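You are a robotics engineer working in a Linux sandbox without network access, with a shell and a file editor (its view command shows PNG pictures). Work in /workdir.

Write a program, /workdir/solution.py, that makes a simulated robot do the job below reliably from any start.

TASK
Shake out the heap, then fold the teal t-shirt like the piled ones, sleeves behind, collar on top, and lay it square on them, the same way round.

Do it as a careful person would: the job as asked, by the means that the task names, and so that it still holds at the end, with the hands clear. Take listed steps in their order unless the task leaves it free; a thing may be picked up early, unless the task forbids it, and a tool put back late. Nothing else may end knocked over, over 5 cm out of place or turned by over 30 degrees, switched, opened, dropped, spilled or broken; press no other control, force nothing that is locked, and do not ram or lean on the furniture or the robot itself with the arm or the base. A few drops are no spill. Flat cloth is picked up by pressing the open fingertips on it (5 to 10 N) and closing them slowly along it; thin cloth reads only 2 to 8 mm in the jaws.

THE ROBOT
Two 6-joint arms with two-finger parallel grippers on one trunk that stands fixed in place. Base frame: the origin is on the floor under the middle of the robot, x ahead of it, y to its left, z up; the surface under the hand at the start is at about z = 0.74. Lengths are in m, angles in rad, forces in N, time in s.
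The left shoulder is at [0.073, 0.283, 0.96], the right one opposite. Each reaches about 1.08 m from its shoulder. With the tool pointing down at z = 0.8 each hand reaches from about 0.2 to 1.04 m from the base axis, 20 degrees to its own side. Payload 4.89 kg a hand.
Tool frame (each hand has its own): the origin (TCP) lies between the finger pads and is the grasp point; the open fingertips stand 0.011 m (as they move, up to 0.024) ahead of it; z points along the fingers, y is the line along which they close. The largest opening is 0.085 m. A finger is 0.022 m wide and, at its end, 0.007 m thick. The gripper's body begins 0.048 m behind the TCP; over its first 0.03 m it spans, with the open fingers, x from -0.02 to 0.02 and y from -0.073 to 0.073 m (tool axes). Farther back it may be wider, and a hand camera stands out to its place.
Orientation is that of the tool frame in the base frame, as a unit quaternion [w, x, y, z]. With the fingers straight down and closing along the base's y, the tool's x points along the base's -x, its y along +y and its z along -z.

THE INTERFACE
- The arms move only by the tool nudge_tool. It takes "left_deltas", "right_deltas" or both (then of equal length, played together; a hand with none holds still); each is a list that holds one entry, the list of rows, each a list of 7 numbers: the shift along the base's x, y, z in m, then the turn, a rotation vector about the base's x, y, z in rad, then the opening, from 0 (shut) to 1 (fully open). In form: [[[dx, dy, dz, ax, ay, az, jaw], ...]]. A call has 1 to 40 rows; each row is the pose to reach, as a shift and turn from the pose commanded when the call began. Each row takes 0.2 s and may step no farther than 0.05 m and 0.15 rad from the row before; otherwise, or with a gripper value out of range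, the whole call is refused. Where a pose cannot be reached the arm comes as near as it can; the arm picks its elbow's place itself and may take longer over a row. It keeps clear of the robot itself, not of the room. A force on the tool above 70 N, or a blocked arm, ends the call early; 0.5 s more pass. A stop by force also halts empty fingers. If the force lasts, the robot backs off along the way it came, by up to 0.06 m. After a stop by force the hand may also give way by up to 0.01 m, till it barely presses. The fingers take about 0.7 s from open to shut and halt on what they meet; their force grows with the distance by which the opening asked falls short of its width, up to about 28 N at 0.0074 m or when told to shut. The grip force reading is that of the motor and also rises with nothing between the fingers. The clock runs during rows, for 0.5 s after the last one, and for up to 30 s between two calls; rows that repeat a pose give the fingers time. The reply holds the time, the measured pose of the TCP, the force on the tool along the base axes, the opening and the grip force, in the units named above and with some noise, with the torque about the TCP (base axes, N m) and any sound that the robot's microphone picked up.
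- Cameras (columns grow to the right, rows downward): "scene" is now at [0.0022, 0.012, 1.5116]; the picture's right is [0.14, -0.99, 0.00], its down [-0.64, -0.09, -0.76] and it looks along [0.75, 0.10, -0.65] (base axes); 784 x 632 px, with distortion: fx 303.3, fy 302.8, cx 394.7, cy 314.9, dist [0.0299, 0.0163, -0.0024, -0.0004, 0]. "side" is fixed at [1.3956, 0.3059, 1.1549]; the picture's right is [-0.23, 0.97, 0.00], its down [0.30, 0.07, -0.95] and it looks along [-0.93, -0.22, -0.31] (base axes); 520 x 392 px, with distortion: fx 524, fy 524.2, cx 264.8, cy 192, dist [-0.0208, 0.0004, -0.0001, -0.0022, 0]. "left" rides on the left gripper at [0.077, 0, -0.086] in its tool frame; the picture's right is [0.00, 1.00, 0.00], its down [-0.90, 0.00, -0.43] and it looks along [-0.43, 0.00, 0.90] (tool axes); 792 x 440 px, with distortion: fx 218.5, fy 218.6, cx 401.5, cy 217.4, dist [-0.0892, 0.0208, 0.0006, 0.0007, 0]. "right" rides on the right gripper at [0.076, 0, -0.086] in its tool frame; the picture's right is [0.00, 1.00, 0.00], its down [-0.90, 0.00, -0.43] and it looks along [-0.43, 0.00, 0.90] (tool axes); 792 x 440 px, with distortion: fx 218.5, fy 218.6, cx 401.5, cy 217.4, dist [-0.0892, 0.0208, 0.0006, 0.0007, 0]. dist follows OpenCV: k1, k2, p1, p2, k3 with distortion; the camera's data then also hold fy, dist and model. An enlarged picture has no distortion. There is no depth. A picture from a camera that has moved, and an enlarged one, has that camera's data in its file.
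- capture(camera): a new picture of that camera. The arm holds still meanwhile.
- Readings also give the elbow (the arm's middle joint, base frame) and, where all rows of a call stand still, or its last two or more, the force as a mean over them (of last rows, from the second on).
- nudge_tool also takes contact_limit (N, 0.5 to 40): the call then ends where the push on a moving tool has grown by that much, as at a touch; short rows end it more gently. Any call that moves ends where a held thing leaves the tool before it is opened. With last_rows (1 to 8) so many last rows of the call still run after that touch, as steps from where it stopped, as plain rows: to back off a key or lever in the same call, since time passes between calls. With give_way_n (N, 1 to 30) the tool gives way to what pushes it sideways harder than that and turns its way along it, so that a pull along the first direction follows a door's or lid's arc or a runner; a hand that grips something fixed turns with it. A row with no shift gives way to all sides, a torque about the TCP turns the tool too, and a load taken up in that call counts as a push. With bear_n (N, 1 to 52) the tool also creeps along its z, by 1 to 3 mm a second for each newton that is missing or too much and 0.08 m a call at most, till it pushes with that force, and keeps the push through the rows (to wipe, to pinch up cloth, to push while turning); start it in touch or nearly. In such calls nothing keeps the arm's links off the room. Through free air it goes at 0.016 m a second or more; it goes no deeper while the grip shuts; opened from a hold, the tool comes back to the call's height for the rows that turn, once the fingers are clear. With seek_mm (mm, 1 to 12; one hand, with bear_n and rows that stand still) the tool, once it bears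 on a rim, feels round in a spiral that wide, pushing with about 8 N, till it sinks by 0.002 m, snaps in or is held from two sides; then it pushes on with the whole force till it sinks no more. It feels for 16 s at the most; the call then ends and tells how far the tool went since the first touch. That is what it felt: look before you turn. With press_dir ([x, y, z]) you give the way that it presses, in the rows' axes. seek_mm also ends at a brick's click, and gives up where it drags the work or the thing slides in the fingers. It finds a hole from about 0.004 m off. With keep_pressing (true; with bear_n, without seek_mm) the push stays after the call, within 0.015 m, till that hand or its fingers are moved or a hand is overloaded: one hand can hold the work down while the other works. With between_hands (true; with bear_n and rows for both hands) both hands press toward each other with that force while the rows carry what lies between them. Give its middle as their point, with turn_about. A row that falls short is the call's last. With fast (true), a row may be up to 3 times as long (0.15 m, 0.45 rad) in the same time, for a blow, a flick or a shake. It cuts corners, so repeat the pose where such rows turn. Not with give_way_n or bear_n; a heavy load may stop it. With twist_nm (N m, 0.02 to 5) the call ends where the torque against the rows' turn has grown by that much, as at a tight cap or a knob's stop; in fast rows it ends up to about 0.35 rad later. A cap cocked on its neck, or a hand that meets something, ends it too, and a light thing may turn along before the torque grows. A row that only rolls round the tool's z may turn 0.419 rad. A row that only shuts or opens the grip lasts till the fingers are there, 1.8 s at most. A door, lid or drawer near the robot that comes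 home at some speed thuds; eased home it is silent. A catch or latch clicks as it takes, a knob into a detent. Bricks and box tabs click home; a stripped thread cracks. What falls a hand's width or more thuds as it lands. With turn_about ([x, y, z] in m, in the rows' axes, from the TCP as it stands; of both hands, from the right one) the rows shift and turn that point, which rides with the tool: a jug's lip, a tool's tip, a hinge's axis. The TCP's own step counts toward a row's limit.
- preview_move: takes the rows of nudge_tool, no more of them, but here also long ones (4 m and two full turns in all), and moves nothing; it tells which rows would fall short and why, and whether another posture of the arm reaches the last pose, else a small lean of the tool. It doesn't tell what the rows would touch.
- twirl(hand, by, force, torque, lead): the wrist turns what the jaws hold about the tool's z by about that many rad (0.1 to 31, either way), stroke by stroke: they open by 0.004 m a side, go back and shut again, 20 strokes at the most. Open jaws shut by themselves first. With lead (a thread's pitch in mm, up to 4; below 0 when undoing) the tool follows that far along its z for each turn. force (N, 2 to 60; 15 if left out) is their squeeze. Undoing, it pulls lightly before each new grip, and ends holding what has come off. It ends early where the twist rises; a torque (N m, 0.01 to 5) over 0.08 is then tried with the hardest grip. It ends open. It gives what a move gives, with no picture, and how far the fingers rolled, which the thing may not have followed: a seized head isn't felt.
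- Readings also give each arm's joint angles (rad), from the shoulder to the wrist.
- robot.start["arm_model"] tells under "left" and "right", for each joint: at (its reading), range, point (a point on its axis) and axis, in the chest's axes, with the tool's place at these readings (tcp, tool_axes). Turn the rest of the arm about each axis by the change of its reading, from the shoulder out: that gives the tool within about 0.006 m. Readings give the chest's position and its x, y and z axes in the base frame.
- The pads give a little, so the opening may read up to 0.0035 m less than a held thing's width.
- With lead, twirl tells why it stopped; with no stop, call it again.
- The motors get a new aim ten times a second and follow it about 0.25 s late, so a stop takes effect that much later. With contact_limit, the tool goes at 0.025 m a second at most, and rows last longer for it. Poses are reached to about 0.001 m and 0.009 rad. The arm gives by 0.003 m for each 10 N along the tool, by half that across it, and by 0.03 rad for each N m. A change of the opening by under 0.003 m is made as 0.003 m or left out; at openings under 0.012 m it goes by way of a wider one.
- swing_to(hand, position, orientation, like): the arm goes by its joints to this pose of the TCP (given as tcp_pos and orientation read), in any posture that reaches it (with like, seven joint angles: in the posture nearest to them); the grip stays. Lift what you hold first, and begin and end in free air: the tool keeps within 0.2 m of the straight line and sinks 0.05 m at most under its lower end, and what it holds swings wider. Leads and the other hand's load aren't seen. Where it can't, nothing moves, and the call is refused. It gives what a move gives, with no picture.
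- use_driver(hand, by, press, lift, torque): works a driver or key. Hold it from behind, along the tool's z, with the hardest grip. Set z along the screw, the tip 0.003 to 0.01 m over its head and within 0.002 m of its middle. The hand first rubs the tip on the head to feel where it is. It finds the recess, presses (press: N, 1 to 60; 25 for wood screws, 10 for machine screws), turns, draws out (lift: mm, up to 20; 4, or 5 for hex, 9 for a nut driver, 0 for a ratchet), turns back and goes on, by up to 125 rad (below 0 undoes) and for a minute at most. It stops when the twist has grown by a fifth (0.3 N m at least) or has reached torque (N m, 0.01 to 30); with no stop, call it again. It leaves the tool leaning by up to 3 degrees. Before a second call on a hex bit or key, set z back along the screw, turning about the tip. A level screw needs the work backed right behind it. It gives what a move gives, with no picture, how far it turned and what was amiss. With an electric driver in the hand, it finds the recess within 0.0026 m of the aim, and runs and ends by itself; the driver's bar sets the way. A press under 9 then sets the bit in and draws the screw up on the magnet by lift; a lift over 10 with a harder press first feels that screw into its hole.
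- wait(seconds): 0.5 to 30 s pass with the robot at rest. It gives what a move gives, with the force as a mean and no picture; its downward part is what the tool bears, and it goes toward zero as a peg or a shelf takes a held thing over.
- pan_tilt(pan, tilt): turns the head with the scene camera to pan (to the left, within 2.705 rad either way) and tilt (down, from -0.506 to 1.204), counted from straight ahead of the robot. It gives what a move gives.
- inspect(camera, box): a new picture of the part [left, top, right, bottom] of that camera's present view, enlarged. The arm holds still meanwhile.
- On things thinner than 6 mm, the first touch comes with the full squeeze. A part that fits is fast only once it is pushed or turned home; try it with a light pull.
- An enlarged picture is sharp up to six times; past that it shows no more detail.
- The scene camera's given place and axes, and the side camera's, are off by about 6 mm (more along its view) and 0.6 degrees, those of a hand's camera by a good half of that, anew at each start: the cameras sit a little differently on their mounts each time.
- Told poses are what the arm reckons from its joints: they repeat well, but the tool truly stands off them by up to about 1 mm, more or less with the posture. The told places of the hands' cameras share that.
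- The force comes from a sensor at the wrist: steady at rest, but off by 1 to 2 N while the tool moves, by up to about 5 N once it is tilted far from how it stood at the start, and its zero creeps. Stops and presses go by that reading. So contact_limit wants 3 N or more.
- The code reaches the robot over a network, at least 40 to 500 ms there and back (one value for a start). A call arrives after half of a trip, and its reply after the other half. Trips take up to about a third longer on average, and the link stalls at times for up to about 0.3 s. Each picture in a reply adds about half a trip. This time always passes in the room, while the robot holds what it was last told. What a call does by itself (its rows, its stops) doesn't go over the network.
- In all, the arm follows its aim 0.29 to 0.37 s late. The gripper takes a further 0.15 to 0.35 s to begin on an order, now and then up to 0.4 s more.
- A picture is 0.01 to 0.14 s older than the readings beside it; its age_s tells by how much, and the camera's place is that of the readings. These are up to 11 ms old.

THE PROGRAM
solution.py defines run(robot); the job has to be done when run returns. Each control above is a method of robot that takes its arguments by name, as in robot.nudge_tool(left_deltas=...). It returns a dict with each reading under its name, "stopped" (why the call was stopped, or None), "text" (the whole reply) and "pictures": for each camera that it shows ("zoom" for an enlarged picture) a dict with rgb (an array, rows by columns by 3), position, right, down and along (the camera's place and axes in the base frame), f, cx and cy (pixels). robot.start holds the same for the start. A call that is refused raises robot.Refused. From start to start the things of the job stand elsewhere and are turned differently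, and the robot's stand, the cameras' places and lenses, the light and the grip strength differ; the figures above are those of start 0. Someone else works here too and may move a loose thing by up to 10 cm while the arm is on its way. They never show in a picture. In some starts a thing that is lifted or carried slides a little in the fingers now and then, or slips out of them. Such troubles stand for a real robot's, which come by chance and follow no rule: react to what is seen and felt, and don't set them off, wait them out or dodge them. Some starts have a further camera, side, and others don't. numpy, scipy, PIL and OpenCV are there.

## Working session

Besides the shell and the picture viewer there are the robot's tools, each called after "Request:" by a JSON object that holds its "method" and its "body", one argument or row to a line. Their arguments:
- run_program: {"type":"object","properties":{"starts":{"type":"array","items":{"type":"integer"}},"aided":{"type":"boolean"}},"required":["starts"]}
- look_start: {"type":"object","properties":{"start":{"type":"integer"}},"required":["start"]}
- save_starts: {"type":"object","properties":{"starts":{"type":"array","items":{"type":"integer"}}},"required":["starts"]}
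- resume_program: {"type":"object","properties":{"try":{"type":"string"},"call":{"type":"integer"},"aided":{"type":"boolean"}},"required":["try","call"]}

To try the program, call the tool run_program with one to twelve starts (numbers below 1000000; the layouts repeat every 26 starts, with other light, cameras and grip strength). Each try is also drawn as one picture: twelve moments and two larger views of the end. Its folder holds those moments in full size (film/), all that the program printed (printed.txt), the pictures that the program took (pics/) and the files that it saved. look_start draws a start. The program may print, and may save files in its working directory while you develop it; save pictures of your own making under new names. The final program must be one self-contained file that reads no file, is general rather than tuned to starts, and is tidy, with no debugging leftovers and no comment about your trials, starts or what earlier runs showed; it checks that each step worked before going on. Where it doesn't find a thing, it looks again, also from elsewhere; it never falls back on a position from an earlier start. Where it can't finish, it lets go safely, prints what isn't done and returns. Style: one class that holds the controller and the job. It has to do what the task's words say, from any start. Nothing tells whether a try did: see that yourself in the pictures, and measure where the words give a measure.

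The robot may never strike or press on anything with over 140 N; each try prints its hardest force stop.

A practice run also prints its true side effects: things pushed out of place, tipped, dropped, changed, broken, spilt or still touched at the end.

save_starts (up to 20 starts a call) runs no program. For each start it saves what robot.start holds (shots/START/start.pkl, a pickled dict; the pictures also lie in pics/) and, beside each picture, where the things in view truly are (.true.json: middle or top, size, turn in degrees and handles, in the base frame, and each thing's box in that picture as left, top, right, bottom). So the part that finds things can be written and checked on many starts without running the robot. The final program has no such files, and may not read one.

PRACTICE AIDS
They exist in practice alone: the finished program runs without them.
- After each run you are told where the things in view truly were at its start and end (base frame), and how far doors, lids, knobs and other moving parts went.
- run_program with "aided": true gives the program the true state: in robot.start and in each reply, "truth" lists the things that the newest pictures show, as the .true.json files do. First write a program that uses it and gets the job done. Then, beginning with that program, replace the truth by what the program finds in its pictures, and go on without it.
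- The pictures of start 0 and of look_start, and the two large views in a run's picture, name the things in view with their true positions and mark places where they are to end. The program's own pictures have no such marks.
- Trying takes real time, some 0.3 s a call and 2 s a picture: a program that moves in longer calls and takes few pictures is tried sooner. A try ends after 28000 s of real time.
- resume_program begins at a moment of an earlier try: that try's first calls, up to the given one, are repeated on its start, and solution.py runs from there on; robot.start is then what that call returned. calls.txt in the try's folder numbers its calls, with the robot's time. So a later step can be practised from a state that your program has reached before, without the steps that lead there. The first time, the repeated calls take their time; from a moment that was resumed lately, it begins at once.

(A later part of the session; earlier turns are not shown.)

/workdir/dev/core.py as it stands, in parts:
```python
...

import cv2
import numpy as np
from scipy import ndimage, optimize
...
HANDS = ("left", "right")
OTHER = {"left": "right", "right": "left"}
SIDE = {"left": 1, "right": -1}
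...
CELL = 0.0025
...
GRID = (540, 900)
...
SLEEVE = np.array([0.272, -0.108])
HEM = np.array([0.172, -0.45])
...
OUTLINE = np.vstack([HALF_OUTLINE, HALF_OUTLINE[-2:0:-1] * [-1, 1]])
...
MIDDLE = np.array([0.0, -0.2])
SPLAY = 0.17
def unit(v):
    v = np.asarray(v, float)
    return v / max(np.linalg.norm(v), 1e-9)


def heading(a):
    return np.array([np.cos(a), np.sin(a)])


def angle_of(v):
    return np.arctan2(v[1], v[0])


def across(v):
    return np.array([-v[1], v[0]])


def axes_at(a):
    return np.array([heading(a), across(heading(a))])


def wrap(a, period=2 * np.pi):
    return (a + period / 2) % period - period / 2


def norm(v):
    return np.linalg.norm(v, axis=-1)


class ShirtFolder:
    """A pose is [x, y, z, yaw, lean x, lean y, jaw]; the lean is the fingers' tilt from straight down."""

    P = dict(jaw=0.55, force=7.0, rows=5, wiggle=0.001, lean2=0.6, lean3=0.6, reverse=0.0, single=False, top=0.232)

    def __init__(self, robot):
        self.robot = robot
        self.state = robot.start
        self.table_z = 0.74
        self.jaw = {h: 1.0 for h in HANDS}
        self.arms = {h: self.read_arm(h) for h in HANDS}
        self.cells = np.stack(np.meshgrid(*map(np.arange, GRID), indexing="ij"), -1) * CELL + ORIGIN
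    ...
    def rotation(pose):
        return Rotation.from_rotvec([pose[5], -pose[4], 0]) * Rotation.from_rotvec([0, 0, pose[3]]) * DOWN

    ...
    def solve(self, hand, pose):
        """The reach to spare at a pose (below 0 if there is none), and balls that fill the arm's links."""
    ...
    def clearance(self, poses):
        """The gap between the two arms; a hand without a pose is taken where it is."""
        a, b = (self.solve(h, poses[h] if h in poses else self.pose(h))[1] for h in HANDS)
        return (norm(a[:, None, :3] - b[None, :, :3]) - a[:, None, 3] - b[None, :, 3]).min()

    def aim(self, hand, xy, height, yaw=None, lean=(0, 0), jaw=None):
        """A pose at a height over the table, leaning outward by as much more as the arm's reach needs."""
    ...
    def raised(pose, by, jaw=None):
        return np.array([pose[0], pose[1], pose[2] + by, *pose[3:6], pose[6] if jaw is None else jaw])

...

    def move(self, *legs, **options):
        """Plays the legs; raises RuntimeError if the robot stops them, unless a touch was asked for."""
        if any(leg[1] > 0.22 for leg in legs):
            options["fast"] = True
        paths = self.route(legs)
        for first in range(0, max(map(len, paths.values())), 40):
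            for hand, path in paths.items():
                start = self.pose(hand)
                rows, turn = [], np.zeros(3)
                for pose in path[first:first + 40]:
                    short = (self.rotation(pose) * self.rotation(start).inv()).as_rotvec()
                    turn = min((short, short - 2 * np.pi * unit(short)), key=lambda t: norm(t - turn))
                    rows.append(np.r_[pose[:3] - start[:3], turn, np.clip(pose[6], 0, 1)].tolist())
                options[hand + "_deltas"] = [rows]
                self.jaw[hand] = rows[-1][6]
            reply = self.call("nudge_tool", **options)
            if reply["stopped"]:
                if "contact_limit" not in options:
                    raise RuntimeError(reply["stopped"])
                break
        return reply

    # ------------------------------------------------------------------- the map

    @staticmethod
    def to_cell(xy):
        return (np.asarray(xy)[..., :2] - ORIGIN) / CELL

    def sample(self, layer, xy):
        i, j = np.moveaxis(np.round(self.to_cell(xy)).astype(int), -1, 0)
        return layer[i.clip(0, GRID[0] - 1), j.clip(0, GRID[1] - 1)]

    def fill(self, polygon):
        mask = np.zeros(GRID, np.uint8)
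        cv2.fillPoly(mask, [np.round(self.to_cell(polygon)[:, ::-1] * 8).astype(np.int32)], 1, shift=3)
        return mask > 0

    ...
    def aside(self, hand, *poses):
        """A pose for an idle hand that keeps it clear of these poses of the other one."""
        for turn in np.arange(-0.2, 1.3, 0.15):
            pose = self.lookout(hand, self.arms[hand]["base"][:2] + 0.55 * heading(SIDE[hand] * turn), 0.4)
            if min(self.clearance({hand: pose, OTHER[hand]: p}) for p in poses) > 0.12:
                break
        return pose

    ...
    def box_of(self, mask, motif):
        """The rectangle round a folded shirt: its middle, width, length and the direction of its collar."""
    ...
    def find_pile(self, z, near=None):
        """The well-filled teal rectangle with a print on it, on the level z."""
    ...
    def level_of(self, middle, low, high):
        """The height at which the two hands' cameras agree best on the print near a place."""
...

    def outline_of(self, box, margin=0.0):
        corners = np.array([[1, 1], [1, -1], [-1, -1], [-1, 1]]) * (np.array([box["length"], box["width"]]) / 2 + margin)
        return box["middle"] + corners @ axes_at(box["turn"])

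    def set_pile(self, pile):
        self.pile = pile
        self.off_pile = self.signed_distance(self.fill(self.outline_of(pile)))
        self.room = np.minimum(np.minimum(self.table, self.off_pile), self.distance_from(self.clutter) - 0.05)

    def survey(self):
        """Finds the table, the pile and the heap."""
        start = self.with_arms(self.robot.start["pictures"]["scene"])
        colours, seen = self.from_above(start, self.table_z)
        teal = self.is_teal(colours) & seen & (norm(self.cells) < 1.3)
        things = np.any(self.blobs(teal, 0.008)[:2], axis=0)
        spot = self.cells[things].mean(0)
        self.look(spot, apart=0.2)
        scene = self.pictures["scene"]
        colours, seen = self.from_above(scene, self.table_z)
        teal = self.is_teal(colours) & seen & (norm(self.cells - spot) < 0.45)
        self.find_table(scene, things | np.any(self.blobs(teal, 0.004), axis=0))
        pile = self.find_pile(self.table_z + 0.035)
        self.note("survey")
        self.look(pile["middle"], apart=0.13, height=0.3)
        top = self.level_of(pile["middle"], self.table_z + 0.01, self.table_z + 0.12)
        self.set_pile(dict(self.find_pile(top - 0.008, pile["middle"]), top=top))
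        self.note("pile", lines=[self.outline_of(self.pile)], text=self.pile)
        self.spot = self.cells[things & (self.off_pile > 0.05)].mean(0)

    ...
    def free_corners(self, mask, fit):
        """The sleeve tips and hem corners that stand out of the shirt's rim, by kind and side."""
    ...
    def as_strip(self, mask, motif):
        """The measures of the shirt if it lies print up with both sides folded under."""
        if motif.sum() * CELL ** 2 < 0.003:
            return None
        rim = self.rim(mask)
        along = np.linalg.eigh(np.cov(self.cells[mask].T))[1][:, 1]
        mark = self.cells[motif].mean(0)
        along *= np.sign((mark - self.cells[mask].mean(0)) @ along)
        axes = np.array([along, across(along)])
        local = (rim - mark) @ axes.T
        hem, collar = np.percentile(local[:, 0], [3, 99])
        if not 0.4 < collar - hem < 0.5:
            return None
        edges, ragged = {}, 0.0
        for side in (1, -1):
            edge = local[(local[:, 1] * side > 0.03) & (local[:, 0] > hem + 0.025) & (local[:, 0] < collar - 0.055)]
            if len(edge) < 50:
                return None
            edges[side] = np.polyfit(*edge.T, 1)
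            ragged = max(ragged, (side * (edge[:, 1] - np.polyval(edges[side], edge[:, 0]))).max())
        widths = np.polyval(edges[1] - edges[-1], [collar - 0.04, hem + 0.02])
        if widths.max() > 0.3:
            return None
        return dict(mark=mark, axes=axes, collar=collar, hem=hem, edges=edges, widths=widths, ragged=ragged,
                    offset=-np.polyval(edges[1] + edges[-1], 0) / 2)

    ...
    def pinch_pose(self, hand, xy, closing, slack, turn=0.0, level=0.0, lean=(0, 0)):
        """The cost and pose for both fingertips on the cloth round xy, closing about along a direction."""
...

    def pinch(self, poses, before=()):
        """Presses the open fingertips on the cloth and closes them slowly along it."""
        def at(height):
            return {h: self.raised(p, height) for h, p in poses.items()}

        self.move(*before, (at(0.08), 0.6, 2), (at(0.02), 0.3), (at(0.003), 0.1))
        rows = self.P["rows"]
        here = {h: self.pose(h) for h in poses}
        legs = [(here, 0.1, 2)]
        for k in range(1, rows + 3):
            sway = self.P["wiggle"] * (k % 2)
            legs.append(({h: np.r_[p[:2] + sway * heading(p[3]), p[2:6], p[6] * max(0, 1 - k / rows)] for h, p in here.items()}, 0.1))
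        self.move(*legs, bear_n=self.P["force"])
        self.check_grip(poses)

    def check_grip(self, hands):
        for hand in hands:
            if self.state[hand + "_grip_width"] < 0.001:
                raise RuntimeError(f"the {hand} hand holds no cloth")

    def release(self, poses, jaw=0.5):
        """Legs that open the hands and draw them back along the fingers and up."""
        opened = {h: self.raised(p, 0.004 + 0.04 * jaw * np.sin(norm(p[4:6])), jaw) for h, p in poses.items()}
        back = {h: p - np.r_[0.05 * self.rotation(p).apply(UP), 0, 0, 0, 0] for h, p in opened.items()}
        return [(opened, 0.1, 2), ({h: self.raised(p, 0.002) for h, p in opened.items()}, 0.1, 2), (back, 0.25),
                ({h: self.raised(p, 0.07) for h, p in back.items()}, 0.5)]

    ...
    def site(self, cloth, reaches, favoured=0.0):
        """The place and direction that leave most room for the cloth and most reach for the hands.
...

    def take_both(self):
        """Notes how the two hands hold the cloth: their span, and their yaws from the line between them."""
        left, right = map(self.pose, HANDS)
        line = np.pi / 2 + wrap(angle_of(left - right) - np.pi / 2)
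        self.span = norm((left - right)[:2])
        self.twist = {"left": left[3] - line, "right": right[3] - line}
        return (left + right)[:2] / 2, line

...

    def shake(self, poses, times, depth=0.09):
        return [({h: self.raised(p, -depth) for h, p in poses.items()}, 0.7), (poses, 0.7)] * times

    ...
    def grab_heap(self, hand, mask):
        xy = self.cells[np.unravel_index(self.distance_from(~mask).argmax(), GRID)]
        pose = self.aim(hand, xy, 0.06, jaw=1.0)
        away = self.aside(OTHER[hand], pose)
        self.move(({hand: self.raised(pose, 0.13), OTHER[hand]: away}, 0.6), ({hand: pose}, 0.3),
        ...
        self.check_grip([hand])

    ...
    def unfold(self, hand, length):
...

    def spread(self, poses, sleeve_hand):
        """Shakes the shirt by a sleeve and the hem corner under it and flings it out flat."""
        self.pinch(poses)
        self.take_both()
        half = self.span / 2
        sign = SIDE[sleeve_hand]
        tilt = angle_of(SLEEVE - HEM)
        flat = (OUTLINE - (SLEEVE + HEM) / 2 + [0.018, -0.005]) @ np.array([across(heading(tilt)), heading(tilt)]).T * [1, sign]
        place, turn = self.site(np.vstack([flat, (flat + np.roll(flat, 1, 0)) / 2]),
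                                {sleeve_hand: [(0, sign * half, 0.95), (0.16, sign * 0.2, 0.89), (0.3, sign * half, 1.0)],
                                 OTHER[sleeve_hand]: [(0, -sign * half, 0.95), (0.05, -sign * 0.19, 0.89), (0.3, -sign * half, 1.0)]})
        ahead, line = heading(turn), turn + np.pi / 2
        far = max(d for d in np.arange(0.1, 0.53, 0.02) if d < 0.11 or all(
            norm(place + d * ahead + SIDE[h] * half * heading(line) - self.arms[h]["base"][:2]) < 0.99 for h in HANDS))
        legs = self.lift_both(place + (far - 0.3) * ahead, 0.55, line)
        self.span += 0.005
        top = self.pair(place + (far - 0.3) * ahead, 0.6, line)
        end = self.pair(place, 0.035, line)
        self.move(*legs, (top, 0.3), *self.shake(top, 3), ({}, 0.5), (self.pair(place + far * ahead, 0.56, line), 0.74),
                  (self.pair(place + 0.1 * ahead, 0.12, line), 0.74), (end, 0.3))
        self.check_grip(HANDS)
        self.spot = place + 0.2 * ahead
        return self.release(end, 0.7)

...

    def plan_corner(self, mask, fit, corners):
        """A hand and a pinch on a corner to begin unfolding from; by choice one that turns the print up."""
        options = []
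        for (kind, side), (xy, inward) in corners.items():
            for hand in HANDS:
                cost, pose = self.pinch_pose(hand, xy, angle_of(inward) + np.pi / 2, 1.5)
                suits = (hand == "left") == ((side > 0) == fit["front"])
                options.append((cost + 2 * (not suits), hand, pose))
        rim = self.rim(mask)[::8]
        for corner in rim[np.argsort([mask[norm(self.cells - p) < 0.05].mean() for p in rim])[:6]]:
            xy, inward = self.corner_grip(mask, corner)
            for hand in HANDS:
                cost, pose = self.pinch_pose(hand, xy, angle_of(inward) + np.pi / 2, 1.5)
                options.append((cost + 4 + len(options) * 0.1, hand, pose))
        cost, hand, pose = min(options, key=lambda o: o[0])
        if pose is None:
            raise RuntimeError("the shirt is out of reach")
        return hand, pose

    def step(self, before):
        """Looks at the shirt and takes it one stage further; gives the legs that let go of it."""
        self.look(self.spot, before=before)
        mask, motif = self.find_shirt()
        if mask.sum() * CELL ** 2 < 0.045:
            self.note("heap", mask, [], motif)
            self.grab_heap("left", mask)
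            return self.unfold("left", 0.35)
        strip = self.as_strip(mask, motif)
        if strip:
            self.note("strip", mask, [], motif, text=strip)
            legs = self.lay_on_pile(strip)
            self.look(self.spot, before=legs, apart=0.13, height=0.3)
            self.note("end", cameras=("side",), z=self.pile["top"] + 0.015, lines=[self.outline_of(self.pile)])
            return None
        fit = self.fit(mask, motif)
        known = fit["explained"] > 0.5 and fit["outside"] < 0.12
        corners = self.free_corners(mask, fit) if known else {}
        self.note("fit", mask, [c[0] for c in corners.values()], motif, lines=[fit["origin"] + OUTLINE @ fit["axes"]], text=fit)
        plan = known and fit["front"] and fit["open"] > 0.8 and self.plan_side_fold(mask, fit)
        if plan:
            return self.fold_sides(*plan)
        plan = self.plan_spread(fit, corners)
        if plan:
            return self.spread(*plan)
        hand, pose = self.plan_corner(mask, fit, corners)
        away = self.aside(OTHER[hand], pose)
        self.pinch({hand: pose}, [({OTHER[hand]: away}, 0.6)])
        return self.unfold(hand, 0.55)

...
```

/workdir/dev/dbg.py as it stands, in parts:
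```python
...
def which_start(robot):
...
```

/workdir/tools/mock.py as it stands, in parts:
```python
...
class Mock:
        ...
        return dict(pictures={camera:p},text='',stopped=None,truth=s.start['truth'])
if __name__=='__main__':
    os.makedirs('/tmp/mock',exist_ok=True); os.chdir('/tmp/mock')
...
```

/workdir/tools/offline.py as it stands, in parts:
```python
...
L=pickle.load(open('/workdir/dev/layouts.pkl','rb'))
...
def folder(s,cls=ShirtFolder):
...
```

View /workdir/view/a.png

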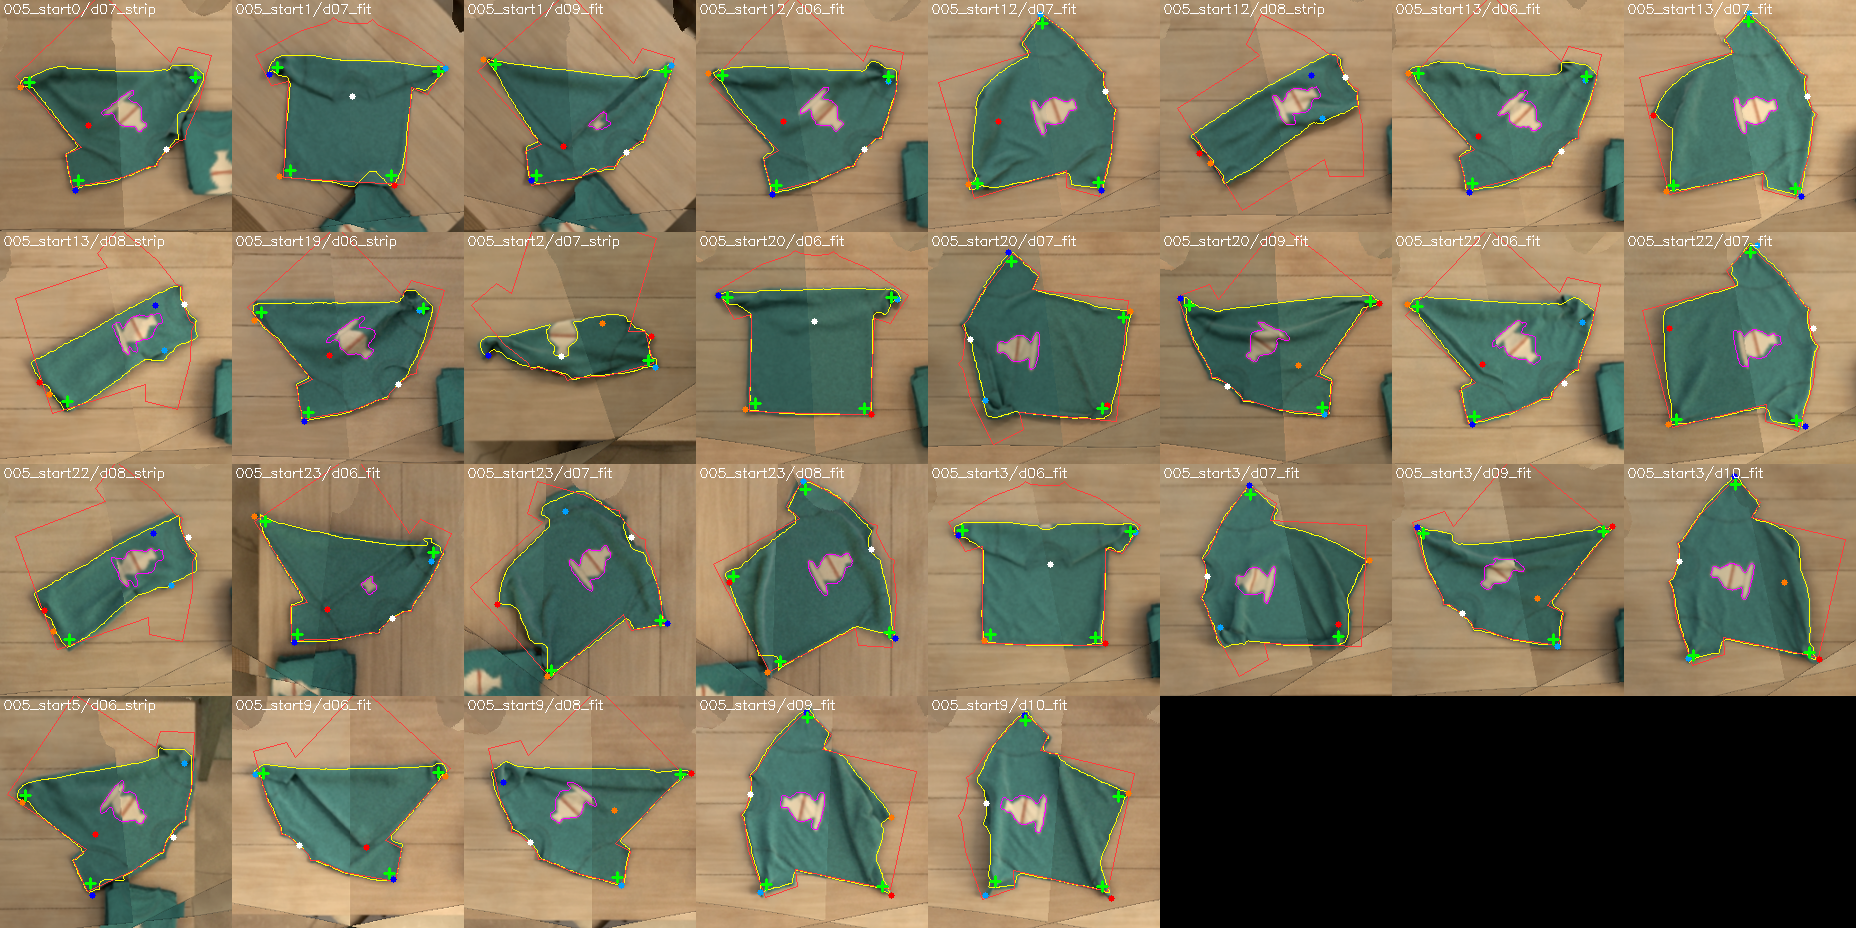

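```bash
cd /workdir; python3 - <<'EOF'
s=open('dev/core.py').read()
# ---- move: carry on after a row that fell a little short
a=s.index('    def move(self'); b=s.index('    # ------------------------------------------------------------------- the map')
s=s[:a]+'''    def move(self, *legs, **options):
        """Plays the legs; raises RuntimeError if the robot stops them unasked or stays well short of them."""
        if any(leg[1] > 0.22 for leg in legs):
            options["fast"] = True
        paths = {hand: np.array(path) for hand, path in self.route(legs).items()}
        done, count = 0, max(map(len, paths.values()))
        while done < count:
            for hand, path in paths.items():
                start = self.pose(hand)
                rows, turn = [], np.zeros(3)
                for pose in path[done:done + 40]:
                    short = (self.rotation(pose) * self.rotation(start).inv()).as_rotvec()
                    turn = min((short, short - 2 * np.pi * unit(short)), key=lambda t: norm(t - turn))
                    rows.append(np.r_[pose[:3] - start[:3], turn, np.clip(pose[6], 0, 1)].tolist())
                options[hand + "_deltas"] = [rows]
            reply = self.call("nudge_tool", **options)
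            cut = re.search(r"row (\\d+)", reply["text"]) if reply["stopped"] or "out of reach" in reply["text"] else None
            done += int(cut[1]) if cut else len(rows)
            self.jaw.update({hand: path[done - 1, 6] for hand, path in paths.items()})
            if reply["stopped"]:
                if "contact_limit" in options:
                    return
                raise RuntimeError(reply["stopped"])
            if cut:
                if max(norm(self.pose(hand)[:3] - path[done - 1, :3]) for hand, path in paths.items()) > 0.04:
                    raise RuntimeError("a hand could not reach its place")
                return self.move(*[({h: p[k] for h, p in paths.items()}, 0.7 if "fast" in options else 0.22) for k in range(done, count)],
                                 **{k: v for k, v in options.items() if "deltas" not in k}) if done < count else None

'''+s[b:]
s=s.replace('import cv2\n','import re\n\nimport cv2\n',1)
s=s.replace('''        self.look(pile["middle"], apart=0.13, height=0.3)
        top = self.level_of(pile["middle"], self.table_z + 0.01, self.table_z + 0.12)
        self.set_pile(dict(self.find_pile(top - 0.008, pile["middle"]), top=top))
''','''        self.look(pile["middle"], apart=0.13, height=0.3)
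        top = self.feel_top(pile["middle"], self.level_of(pile["middle"], self.table_z + 0.01, self.table_z + 0.12))
        self.set_pile(dict(self.find_pile(top - 0.01, pile["middle"]), top=top))
''')
s=s.replace('''    def outline_of(''','''    def feel_top(self, xy, guess):
        """The height of the pile, by a light touch."""
        hand = min(HANDS, key=lambda h: norm(xy - self.arms[h]["base"][:2]))
        above = self.aim(hand, xy, guess - self.table_z + 0.05, jaw=0.0)
        self.move(({hand: self.raised(above, 0.1), OTHER[hand]: self.aside(OTHER[hand], above)}, 0.6), ({hand: above}, 0.3))
        self.move(({hand: self.raised(above, -0.05)}, 0.025), contact_limit=3.0)
        top = self.pose(hand)[2] - 0.023
        self.move(({hand: self.raised(above, 0.12)}, 0.5))
        return top

    def outline_of(''')
s=s.replace('''        if widths.max() > 0.3:
            return None
''','''        if not (0.13 < widths.min() and widths.max() < 0.29 and ragged < 0.04 and 0.13 < collar < 0.21
                and 0.88 < mask.sum() * CELL ** 2 / widths.mean() / (collar - hem) < 1.1):
            return None
''')
a=s.index('    def take_both('); b=s.index('    def shake(')
s=s[:a]+'''    def plan_hold(self, grips, slack, line=None, level=0.0):
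        """The ways for both hands to pinch two grips (place, closing direction, point of the shirt), with their costs."""
        options = []
        for order in (grips, grips[::-1]):
            grip = dict(zip(HANDS, order))
            across_hands = grip["left"][0] - grip["right"][0]
            start = wrap(angle_of(across_hands) - np.pi / 2)
            held = {h: np.asarray(grip[h][2]) for h in HANDS}
            end = wrap(line(held) - np.pi / 2) if line else 0.0
            splay = SPLAY * (norm(across_hands) < 0.25) * unit(across_hands)
            found = {h: self.pinch_pose(h, *grip[h][:2], slack, end - start, level, -SIDE[h] * splay) for h in HANDS}
            cost = sum(f[0] for f in found.values()) + abs(start) + abs(end)
            poses = {h: f[1] for h, f in found.items()}
            if np.isfinite(cost) and max(abs(start), abs(end)) < 1.9 and self.clearance(poses) > 0.01:
                options.append((cost, poses, held))
        return options

    @staticmethod
    def as_held(held, points):
        """Points of the shirt, print up, as ahead of and left of the middle between the hands that hold it."""
        left = unit(held["left"] - held["right"])
        return (np.asarray(points) - (held["left"] + held["right"]) / 2) @ np.array([-across(left), left]).T

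    def take_both(self):
        """Notes how the two hands hold the cloth: their span, and their yaws from the line between them."""
        left, right = map(self.pose, HANDS)
        line = np.pi / 2 + wrap(angle_of(left - right) - np.pi / 2)
        self.span = norm((left - right)[:2])
        self.twist = {"left": left[3] - line, "right": right[3] - line}
        return (left + right)[:2] / 2, line

    def pair(self, middle, height, line, lean=(0, 0), rise=0.0):
        """Poses that hold the cloth taut at a height, the line from the right hand to the left at an angle."""
        splay = SPLAY * (self.span < 0.25)
        half = np.sqrt(self.span ** 2 - rise ** 2) / 2
        return {h: self.aim(h, middle + SIDE[h] * half * heading(line), height + SIDE[h] * rise / 2,
                            self.twist[h] + line, lean - SIDE[h] * splay * heading(line)) for h in HANDS}

    def lift_both(self, middle, height, line, speed=0.45, first=0.1):
        """Legs that lift the cloth and turn it on the way to a place."""
        start, turn = self.take_both()
        legs = [(self.pair(start, first, turn), 0.25)]
        count = 1 + int(abs(line - turn) / 0.3)
        for share in np.arange(1, count + 1) / count:
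            legs.append((self.pair(start + share * (middle - start), first + share * (height - first), turn + share * (line - turn)), speed))
        return legs

'''+s[b:]
a=s.index('    def spread(self'); b=s.index('    def plan_corner(')
s=s[:a]+'''    def spread(self, poses, held):
        """Shakes the shirt by two neighbouring corners and lays it out flat, print up."""
        self.pinch(poses)
        self.take_both()
        half = self.span / 2
        flat = self.as_held(held, np.vstack([OUTLINE, (OUTLINE + np.roll(OUTLINE, 1, 0)) / 2]))
        way = np.sign(self.as_held(held, MIDDLE)[0])
        depth = (way * flat[:, 0]).max()
        hem_hand = min(HANDS, key=lambda h: held[h][1])
        side = np.sign(held[hem_hand][0])
        reaches = {h: [(0, SIDE[h] * half, 0.95), (way * 0.36, SIDE[h] * half, 1.0),
                       (*self.as_held(held, (side * 0.118, -0.435 if h == hem_hand else -0.035)), 0.89)] for h in HANDS}
        place, turn = self.site(flat, reaches)
        ahead, line = way * heading(turn), turn + np.pi / 2
        ahead = ahead @ axes_at(way * SIDE[hem_hand] * self.P["skew"])
        far = max(d for d in np.arange(0.1, depth, 0.02) if d < 0.11 or all(
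            0.3 < norm(place + d * ahead + SIDE[h] * half * heading(line) - self.arms[h]["base"][:2]) < 0.99
            and (place + d * ahead)[0] > 0.38 for h in HANDS))
        rise = SIDE[hem_hand] * self.P["rise"]
        start = place + (far - 0.3 * self.P["fling"]) * ahead
        legs = self.lift_both(start, depth + 0.03, line)
        self.span += 0.005
        top = self.pair(start, depth + 0.07, line, rise=rise)
        end = self.pair(place, 0.035, line)
        speed = 0.74 if self.P["fling"] else self.P["speed"]
        self.move(*legs, (top, 0.3), *self.shake(top, self.P["shakes"]), ({}, 0.5, 1 if self.P["fling"] else 3),
                  (self.pair(place + far * ahead, depth + 0.03, line, rise=rise), speed),
                  (self.pair(place + 0.1 * ahead, 0.12, line, rise=rise), speed), (end, 0.3))
        self.check_grip(HANDS)
        self.spot = place + 0.2 * ahead
        return self.release(end, 0.7)

    def fold_sides(self, poses, held):
        """Lifts the shirt by one side's fold line and lays it down over its other side."""
        self.pinch(poses)
        self.take_both()
        half, width = self.span / 2, 0.21
        way = np.sign(self.as_held(held, MIDDLE)[0])
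        collar_hand = max(HANDS, key=lambda h: held[h][1])
        place, turn = self.site([(way * a, b) for a in (-0.02, width + 0.02) for b in np.linspace(-half - 0.04, half + 0.04, 7)],
                                {h: [(0, SIDE[h] * half, 0.9), (way * (width + 0.04), SIDE[h] * half, 0.98),
                                     (way * width / 2 + (-0.085 if h == collar_hand else 0.085), 0, 0.87)] for h in HANDS},
                                favoured=-SIDE[collar_hand] * 0.5)
        ahead, line = way * heading(turn), turn + np.pi / 2
        drop = self.P["grip"] + SLEEVE[0]
        shift, slant = self.P["reverse"], -way * SIDE[collar_hand] * self.P["slant"] / self.span
        legs = self.lift_both(place + shift * ahead, drop + 0.04, line + slant)
        self.span += self.P["taut"]
        top = self.pair(place + shift * ahead, drop + 0.04, line + slant)
        lean = ahead * self.P["lean2"]
        end = self.pair(place, 0.032, line, lean)
        back = [(self.pair(place + a * ahead, z, line, lean * (z < 0.08)), 0.18) for a, z in self.P["back"]]
        self.move(*legs, (top, 0.3), *self.shake(top, 1, 0.04), ({}, 0.5, 4),
                  (self.pair(place + (width + shift) * ahead, width, line + slant), 0.18), ({}, 0.1), *back, (end, 0.12))
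        self.check_grip(HANDS)
        self.spot = place + width / 2 * ahead
        return self.release(end, 0.35)

    def lay_on(self, pile, poses, held):
        """Lifts the shirt by its middle, so that it hangs in half, and lays it on the pile."""
        collar = heading(pile["turn"])
        line = np.pi / 2 + wrap(self.line_on(pile, held) - np.pi / 2)
        fold = pile["middle"] - collar * (pile["length"] / 2 - 0.005)
        level = pile["top"] - self.table_z
        hang = self.P["top"]
        lean = collar * self.P["lean3"]
        self.pinch(poses, jaw_rows=6)
        legs = self.lift_both(fold + collar * (hang + 0.03), level + hang + 0.06, line, 0.35, hang + 0.1)
        self.span += self.P["taut3"]
        self.move(*legs, (self.pair(fold + collar * (hang + 0.03), level + hang + 0.06, line), 0.2, 2))
        self.note("hang", cameras=("scene", "side"))
        end = self.pair(fold, level + 0.034, line, lean)
        self.move((self.pair(fold + collar * (hang + 0.01), level + hang, line), 0.15),
                  (self.pair(fold + collar * 0.04, level + 0.06, line, lean), 0.18), (end, 0.12))
        self.check_grip(HANDS)
        self.spot = pile["middle"]
        return self.release(end, 0.35)

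    def line_on(self, pile, held):
        return pile["turn"] + np.sign(held["right"][0] - held["left"][0]) * np.pi / 2

    def plan_half_fold(self, strip, pile):
        along = strip["collar"] - self.P["top"]
        facing = angle_of(strip["axes"][0] + strip["axes"][1] * (strip["edges"][1][0] + strip["edges"][-1][0]) / 2)
        grips = [(strip["mark"] + np.array([along, np.polyval(strip["edges"][s], along) - s * self.P["inset"]]) @ strip["axes"],
                  facing, (-s * 0.09, -0.23)) for s in (1, -1)]
        return self.cheapest(self.plan_hold(grips, 0, lambda held: self.line_on(pile, held), 0.004))

    @staticmethod
    def cheapest(options):
        return min(options, key=lambda o: o[0])[1:] if options else None

    def plan_side_fold(self, mask, fit):
        """Pinches on the fold line of one side, at the shoulder and at the hem."""
        options = []
        for side in (1, -1):
            grips = []
            for inside, outward in ((-0.085, 1), (-0.38, -1)):
                steps = np.arange(0, 0.13, 0.001)
                line = np.c_[np.full(len(steps), side * self.P["grip"]), inside + outward * steps]
                edge = np.argmin(self.sample(mask, fit["origin"] + line @ fit["axes"]))
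                if 45 < edge < 90:
                    grips.append((fit["origin"] + line[edge - 16] @ fit["axes"], angle_of(fit["axes"][0]), line[edge - 16]))
            corners = self.free_corners(mask, fit)
            if len(grips) == 2 and ("hem", side) in corners and ("sleeve", side) in corners:
                options += [(cost + (self.as_held(held, MIDDLE)[0] < 0), poses, held) for cost, poses, held in self.plan_hold(grips, 0)]
        return self.cheapest(options)

    def plan_spread(self, fit, corners):
        """Pinches on two neighbouring corners from which the shirt is laid out print up."""
        options = []
        mirror = np.array([1 if fit["front"] else -1, 1])
        for names in [(("sleeve", s), ("hem", s)) for s in (1, -1)] + [(("hem", 1), ("hem", -1))]:
            if all(name in corners for name in names):
                places = [corners[name][0] for name in names]
                points = [({"sleeve": SLEEVE - [0.022, 0.01], "hem": HEM + [-0.018, 0.018]}[kind]) * [side, 1] * mirror for kind, side in names]
                hold = self.P["hold"]
                if hold == "seam" and names[0][0] == "sleeve":
                    points[0] = np.array([0.21 * names[0][1], -0.09]) * mirror
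                    places[0] = fit["origin"] + points[0] * mirror @ fit["axes"]
                if hold == "shoulders":
                    points = [np.array([0.17 * s, -0.06]) * mirror for s in (1, -1)]
                    places = [fit["origin"] + p * mirror @ fit["axes"] for p in points]
                closing = angle_of(places[0] - places[1]) + np.pi / 2
                grips = [(xy, closing if self.P["perp"] else angle_of(corners[name][1]) + np.pi / 2, point) for xy, name, point in zip(places, names, points)]
                extra = 5 * ((names[0][0] == "hem") != (hold == "hem"))
                options += [(cost + extra + 0.5 * (self.as_held(held, MIDDLE)[0] < 0), poses, held) for cost, poses, held in self.plan_hold(grips, 0.45)]
        return self.cheapest(options)

'''+s[b:]
s=s.replace("def pinch(self, poses, before=()):","def pinch(self, poses, before=(), jaw_rows=5):").replace('rows = self.P["rows"]','rows = jaw_rows')
s=s.replace('''    P = dict(jaw=0.55, force=7.0, rows=5, wiggle=0.001, lean2=0.6, lean3=0.6, reverse=0.0, single=False, top=0.232)''','''    P = dict(jaw=0.55, force=7.0, wiggle=0.001, lean2=0.0, lean3=0.0, reverse=0.04, slant=0.01, grip=0.118, taut=0.003, taut3=0.003, top=0.243,
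             inset=0.02, back=[(0.05, 0.06)], rise=0.0, skew=0.0, fling=False, speed=0.4, shakes=2, hold="side", perp=True)''')
a=s.index('    def step(self')
s=s[:a]
open('dev/core.py','w').write(s)
EOF
cat > solution.py <<'EOF'
import sys
sys.path.insert(0, '/workdir/dev')
from dbg import *
A = dict(a=dict(), b=dict(rise=0.05), c=dict(rise=0.1), d=dict(fling=True), e=dict(fling=True, rise=0.06), f=dict(skew=0.28),
         g=dict(rise=0.06, skew=0.2), h=dict(hold='seam'), i=dict(hold='hem'), j=dict(hold='hem', fling=True), k=dict(hold='shoulders'),
         l=dict(perp=False, rise=0.06), m=dict(shakes=0, rise=0.05, speed=0.25))
ARC = [(0.13, 0.165), (0.06, 0.11), (0.02, 0.06)]
LOW = [(0.1, 0.07), (0.05, 0.045)]
V = {7: ('abi', dict()), 8: ('bcj', dict(back=ARC)), 12: ('cik', dict(back=LOW)), 14: ('dje', dict(lean2=0.6)), 15: ('efa', dict(grip=0.125, reverse=0.05)),
     18: ('fgb', dict(reverse=0.025, slant=0.02)), 19: ('gih', dict(grip=0.112, taut=0.012)), 20: ('hkc', dict(reverse=0.055)),
     21: ('kmg', dict(jaw=0.7)), 22: ('lhd', dict(taut3=0.015)), 24: ('mal', dict(inset=0.03, lean3=0.3)), 25: ('bjm', dict(back=ARC, taut3=0.012, jaw=0.7))}
class Exp(Dbg):
    def step(self, before):
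        self.look(self.spot, before=before)
        mask, motif = self.find_shirt()
        self.P = dict(self.base)
        if self.phase == 'packet':
            box = self.box_of(mask, motif)
            self.note('packet', mask, [], motif, lines=[self.outline_of(self.target)], text=dict(box, target=self.target['middle'], tturn=self.target['turn']), cameras=('side',), z=0.755)
            ax = axes_at(box['turn'])
            grips = [(box['middle'] + np.array([-box['length'] / 2 + 0.018, s * (box['width'] / 2 - 0.022)]) @ ax, box['turn'], (-s * 0.09, -0.23)) for s in (1, -1)]
            plan = self.cheapest(self.plan_hold(grips, 0, lambda held: self.line_on(self.pile, held), 0.012))
            if plan:
                self.look(self.pile['middle'], before=self.lay_on(self.pile, *plan), apart=0.13, height=0.3)
                self.note('end', cameras=('side',), z=self.pile['top'] + 0.015, lines=[self.outline_of(self.pile)])
            return None
        if mask.sum() * CELL ** 2 < 0.045:
            self.grab_heap('left', mask)
            return self.unfold('left', 0.4)
        strip = self.as_strip(mask, motif)
        if strip:
            self.note('strip', mask, [], motif, text=strip, cameras=('side',))
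            self.target = dict(self.pile, middle=np.array([0.68, 0.2]), turn=0.0, top=0.74)
            plan = self.plan_half_fold(strip, self.target)
            if not plan: return None
            self.phase = 'packet'
            return self.lay_on(self.target, *plan)
        fit = self.fit(mask, motif)
        known = fit['explained'] > 0.48 and fit['outside'] < 0.12
        corners = self.free_corners(mask, fit) if known else {}
        self.note('fit' + self.last, mask, [c[0] for c in corners.values()], motif, lines=[fit['origin'] + OUTLINE @ fit['axes']], text=fit)
        self.last = ''
        late = self.state['clock'] > 100
        plan = (not self.todo or late) and known and fit['front'] and fit['open'] > 0.75 and self.plan_side_fold(mask, fit)
        if plan:
            self.log('SIDEFOLD', plan[1]); self.last = '-side'
            return self.fold_sides(*plan)
        name = self.todo[0] if self.todo else 'b'
        self.P.update(A[name])
        plan = self.plan_spread(fit, corners)
        if plan:
            self.todo = self.todo[1:]
            way = self.as_held(plan[1], MIDDLE)[0] > 0
            self.last = '-' + name + ('H' if all(p[1] < -0.3 for p in plan[1].values()) else '') + ('' if way else 'A')
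            self.log('SPREAD', self.last, plan[1])
            return self.spread(*plan)
        hand, pose = self.plan_corner(mask, fit, corners)
        self.pinch({hand: pose}, [({OTHER[hand]: self.aside(OTHER[hand], pose)}, 0.6)])
        return self.unfold(hand, 0.55)
    def run(self, v):
        self.todo, self.base, self.phase, self.last = v[0], dict(self.P, **v[1]), '', ''
        self.log(v)
        self.survey()
        legs = []
        while legs is not None and self.state['clock'] < 165:
            try:
                legs = self.step(legs)
            except (RuntimeError, self.robot.Refused) as trouble:
                self.note(text=('trouble', trouble))
                legs = self.release({h: self.pose(h) for h in HANDS}, 1.0)
def run(robot):
    d = Exp(robot)
    try:
        d.run(V[which_start(robot)])
    except Exception:
        d.log(traceback.format_exc()); print(traceback.format_exc()[-600:])
EOF
cat > tools/synth.py <<'EOF'
"""Runs the stages on ideal cloth shapes; reports reach and clearance along all paths."""
from offline import *
from mock import Mock
import traceback
sys.path.insert(0,'/workdir')
import solution
def rigid(src,dst):
    a=angle_of(dst[1]-dst[0])-angle_of(src[1]-src[0]); R=axes_at(a)
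    return lambda p:(np.asarray(p)-src.mean(0))@R+dst.mean(0)
VASE=np.array([(-0.015,-0.095),(0.015,-0.095),(0.04,-0.16),(0.04,-0.215),(-0.04,-0.215),(-0.04,-0.16)])
class S(solution.Exp):
    stage='heap'
    def log(s,*a): pass
    def call(s,*a,**k): return ShirtFolder.call(s,*a,**k)
    def note(s,name=None,*a,text=None,**k):
        if isinstance(text,tuple): s.out.append(f'{text[1][3]:.2f}/{text[1][2]:.1f}' if text[0]=='site' else str(text))
        elif name: s.out.append(name.upper())
    def photo(s,c): return None
    def survey(s): s.feel_top(s.pile['middle'],0.78)
    def route(s,legs):
        paths=super().route(legs); n=max(map(len,paths.values()))
        sp=min(s.solve(h,p)[0] for h,ps in paths.items() for p in ps); cl=min(s.clearance({h:paths[h][k] for h in paths}) for k in range(n))
        if sp<-0.012 or cl<0.012: s.out.append(f'<<{sys._getframe(2).f_code.co_name} reach {sp:.3f} clear {cl:.3f}>>')
        return paths
    def find_shirt(s):
        mo=np.zeros(GRID,bool)
        if s.stage=='heap': m=norm(s.cells-s.heap)<0.09
        elif s.stage=='line': m=s.fill(s.line)
        else: m=np.any([s.fill(p) for p in s.polys],0); mo=s.fill(s.vase) if s.vase is not None else mo
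        s.spot=s.cells[m].mean(0); return m,mo
    def look(s,spot,hands=HANDS,*a,**k):
        if len(hands)==1:
            p=s.pose(OTHER[hands[0]])[:2]; d=unit(spot-p); l=0.3 if s.stage=='heap' else 0.55; s.stage='line'
            s.line=np.array([p+across(d)*0.02,p+d*(l-0.1)+across(d)*0.06,p+d*l,p+d*(l-0.1)-across(d)*0.06,p-across(d)*0.02])
        super().look(spot,hands,*a,**k)
    def at(s): return np.array([s.pose(h)[:2] for h in HANDS])
    def open_diagonal(s):
        r=super().open_diagonal(); s.stage='flat'
        for m in(1,-1):
            O=OUTLINE*[m,1]; src=np.array([HEM*[-m,1]+[m*0.018,0.018],SLEEVE*[m,1]-[m*0.02,0.01]]); H=s.at()[::s.FLIP]; T=rigid(src,H); P=T(O)
            n=across(unit(s.at()[0]-s.at()[1]))
            if (T(SLEEVE*[-m,1])-H[0])@n>0: break
        side=(P-H[0])@n; s.polys=[P-np.minimum(side,0)[:,None]*n,P-2*np.minimum(side,0)[:,None]*n]
        s.vase=None if s.BACK else T(VASE); return r
    def put(s,held,poly):
        T=rigid(np.array([held[h] for h in HANDS]),s.at()); s.polys=[T(poly)]; s.vase=T(VASE)
    def spread(s,poses,held):
        r=super().spread(poses,held); s.put(held,OUTLINE); return r
    def fold_sides(s,poses,held):
        r=super().fold_sides(poses,held); s.put({h:p*[0.9,1] for h,p in held.items()},[(0.105,-0.017),(0.05,0.01),(-0.05,0.01),(-0.105,-0.017),(-0.105,-0.45),(0.105,-0.45)]); return r
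    def lay_on(s,pile,poses,held):
        r=super().lay_on(pile,poses,held); s.put(held,[(0.105,-0.017),(0.05,0.01),(-0.05,0.01),(-0.105,-0.017),(-0.105,-0.23),(0.105,-0.23)]); return r
S.BACK=bool(os.environ.get('BACK')); S.FLIP=-1 if os.environ.get('FLIP') else 1
if __name__=='__main__':
  for n in map(int,sys.argv[1:] or range(26)):
    b=folder(n,S); b.robot=Mock(n); b.heap=b.spot=L[n]['heap']; b.out=[]
    try: b.run(solution.V[n])
    except Exception: traceback.print_exc()
    print(n,b.state['clock'],' '.join(b.out)[:900],flush=True)
EOF
cd tools; (python3 synth.py 7 8 12 14 15 18 > /tmp/s1.txt 2>&1 & BACK=1 python3 synth.py 19 20 21 22 24 25 > /tmp/s2.txt 2>&1; wait); cat /tmp/s1.txt /tmp/s2.txt | cut -c1-600; cd ..; rm -rf /tmp/mock; timeout 100 python3 tools/mock.py 7; head -12 /tmp/mock/log.txt | cut -c1-200
```

```text
7 136.0 0.11/0.0 LINE 0.06/0.3 LINE 0.08/0.0 FIT 0.06/0.0 FIT-A 0.05/0.0 FIT-B -0.01/0.2 FIT-IH 0.05/0.0 STRIP HANG PACKET HANG END
8 135.6 0.12/0.0 LINE 0.06/0.5 LINE 0.11/0.0 FIT 0.05/0.0 FIT-B 0.05/0.0 FIT-C 0.00/0.2 FIT-JH 0.05/-0.2 STRIP HANG PACKET HANG END
12 134.4 0.15/0.0 LINE 0.06/0.3 LINE 0.06/0.0 FIT 0.08/0.0 FIT-C -0.01/0.3 FIT-IH -0.00/0.3 FIT-KA 0.05/-0.5 STRIP HANG PACKET HANG END
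14 133.2 0.12/0.0 LINE 0.05/0.5 LINE 0.08/0.0 FIT 0.06/0.0 FIT-D -0.01/0.3 FIT-JH 0.05/0.0 FIT-E 0.05/-0.2 STRIP HANG PACKET HANG END
15 132.0 0.15/0.0 LINE 0.06/0.3 LINE 0.11/0.0 FIT 0.07/0.0 FIT-E 0.07/0.0 FIT-F 0.07/0.0 FIT-A 0.05/0.5 STRIP HANG PACKET HANG END
18 132.4 0.11/0.0 LINE 0.06/0.3 LINE 0.06/0.0 FIT 0.06/0.0 FIT-F 0.05/0.0 FIT-G 0.05/0.0 FIT-B 0.05/0.3 STRIP HANG PACKET HANG END
19 134.0 0.11/0.0 LINE 0.06/0.5 LINE 0.09/0.0 FIT 0.02/-0.2 FIT-GA 0.05/0.0 FIT-I 0.06/0.0 FIT-H 0.05/0.3 STRIP HANG PACKET HANG END
20 135.6 0.16/0.0 LINE 0.05/0.0 LINE 0.12/0.0 FIT 0.05/-0.2 FIT-HA 0.05/0.0 FIT-K 0.05/0.0 FIT-CA 0.06/0.5 STRIP HANG PACKET HANG END
21 132.8 0.12/0.0 LINE 0.06/0.3 LINE 0.06/0.0 FIT 0.00/0.3 FIT-KA 0.05/0.0 FIT-M 0.05/0.0 FIT-G 0.05/-0.2 STRIP HANG PACKET HANG END
22 132.4 0.14/0.0 LINE 0.06/0.3 LINE 0.06/0.0 FIT 0.05/-0.2 FIT-LA 0.06/0.0 FIT-H 0.06/0.0 FIT-D 0.05/0.5 STRIP HANG PACKET HANG END
24 133.4 0.12/0.0 LINE 0.06/0.3 LINE 0.06/0.0 FIT 0.05/-0.2 FIT-MA 0.05/-0.2 FIT-AA 0.06/-0.2 FIT-LA 0.06/0.3 STRIP HANG PACKET HANG END
25 133.0 0.16/0.0 LINE 0.05/0.0 LINE 0.13/0.0 FIT 0.03/0.0 FIT-BA 0.09/0.0 FIT-J 0.09/0.0 FIT-M 0.06/0.5 STRIP HANG PACKET HANG END
('abi', {})
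  [1] nudge n=3  cpu 0.7 real 0 t=1.4 l [0.682, 0.061, 1.14] w0.085 F[0, 0, 0] | r [0.6, -0.33, 1.14] w0.085 F[0, 0, 0]
   truth survey open 0.18 [[0.589, 0.034, 0.742], [0.668, 0.056, 0.741], [0.689, -0.067, 0.741], [0.607, 0.103, 0.743]] [0.763, -0.019, 0.742] top 0.869
  [5] nudge n=2  cpu 0.2 real 0 t=3.5 l [0.627, -0.14, 1.04] w0.085 F[0, 0, 0] | r [0.52, -0.377, 1.04] w0.085 F[0, 0, 0]
  [9] nudge n=6  cpu 0.3 real 0 t=6.4 l [0.599, 0.311, 1.14] w0.085 F[0, 0, 0] | r [0.574, -0.258, 0.801] w0.004 F[0, 0, 0]
  [10] nudge n=10 {'contact_limit': 3.0} cpu 0.0 real 0 t=9.2 l [0.599, 0.311, 1.14] w0.085 F[0, 0, 0] | r [0.574, -0.258, 0.751] w0.004 F[0, 0, 0]
  [11] nudge n=2  cpu 0.0 real 0 t=10.4 l [0.599, 0.311, 1.14] w0.085 F[0, 0, 0] | r [0.574, -0.258, 0.921] w0.004 F[0, 0, 0]
pile {'middle': [0.577, -0.272], 'width': 0.219, 'length': 0.241, 'turn': 0.124, 'filled': 0.988, 'z': 0.718, 'top': 0.728}
   truth pile open 0.18 [[0.589, 0.034, 0.742], [0.668, 0.056, 0.741], [0.689, -0.067, 0.741], [0.607, 0.103, 0.743]] [0.763, -0.019, 0.742] top 0.869
  [12] nudge n=3  cpu 0.2 real 0 t=11.8 l [0.7, 0.174, 1.14] w0.085 F[0, 0, 0] | r [0.71, -0.126, 1.14] w0.085 F[0, 0, 0]
  [16] nudge n=12  cpu 0.1 real 0 t=15.9 l [0.698, -0.01, 0.8] w0.004 F[0, 0, 0] | r [0.599, -0.311, 1.14] w0.085 F[0, 0, 0]
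 ('site', (0.07777222275922459, ([0.59, 0.38]), 0.0, 0.09613926255077737))
```

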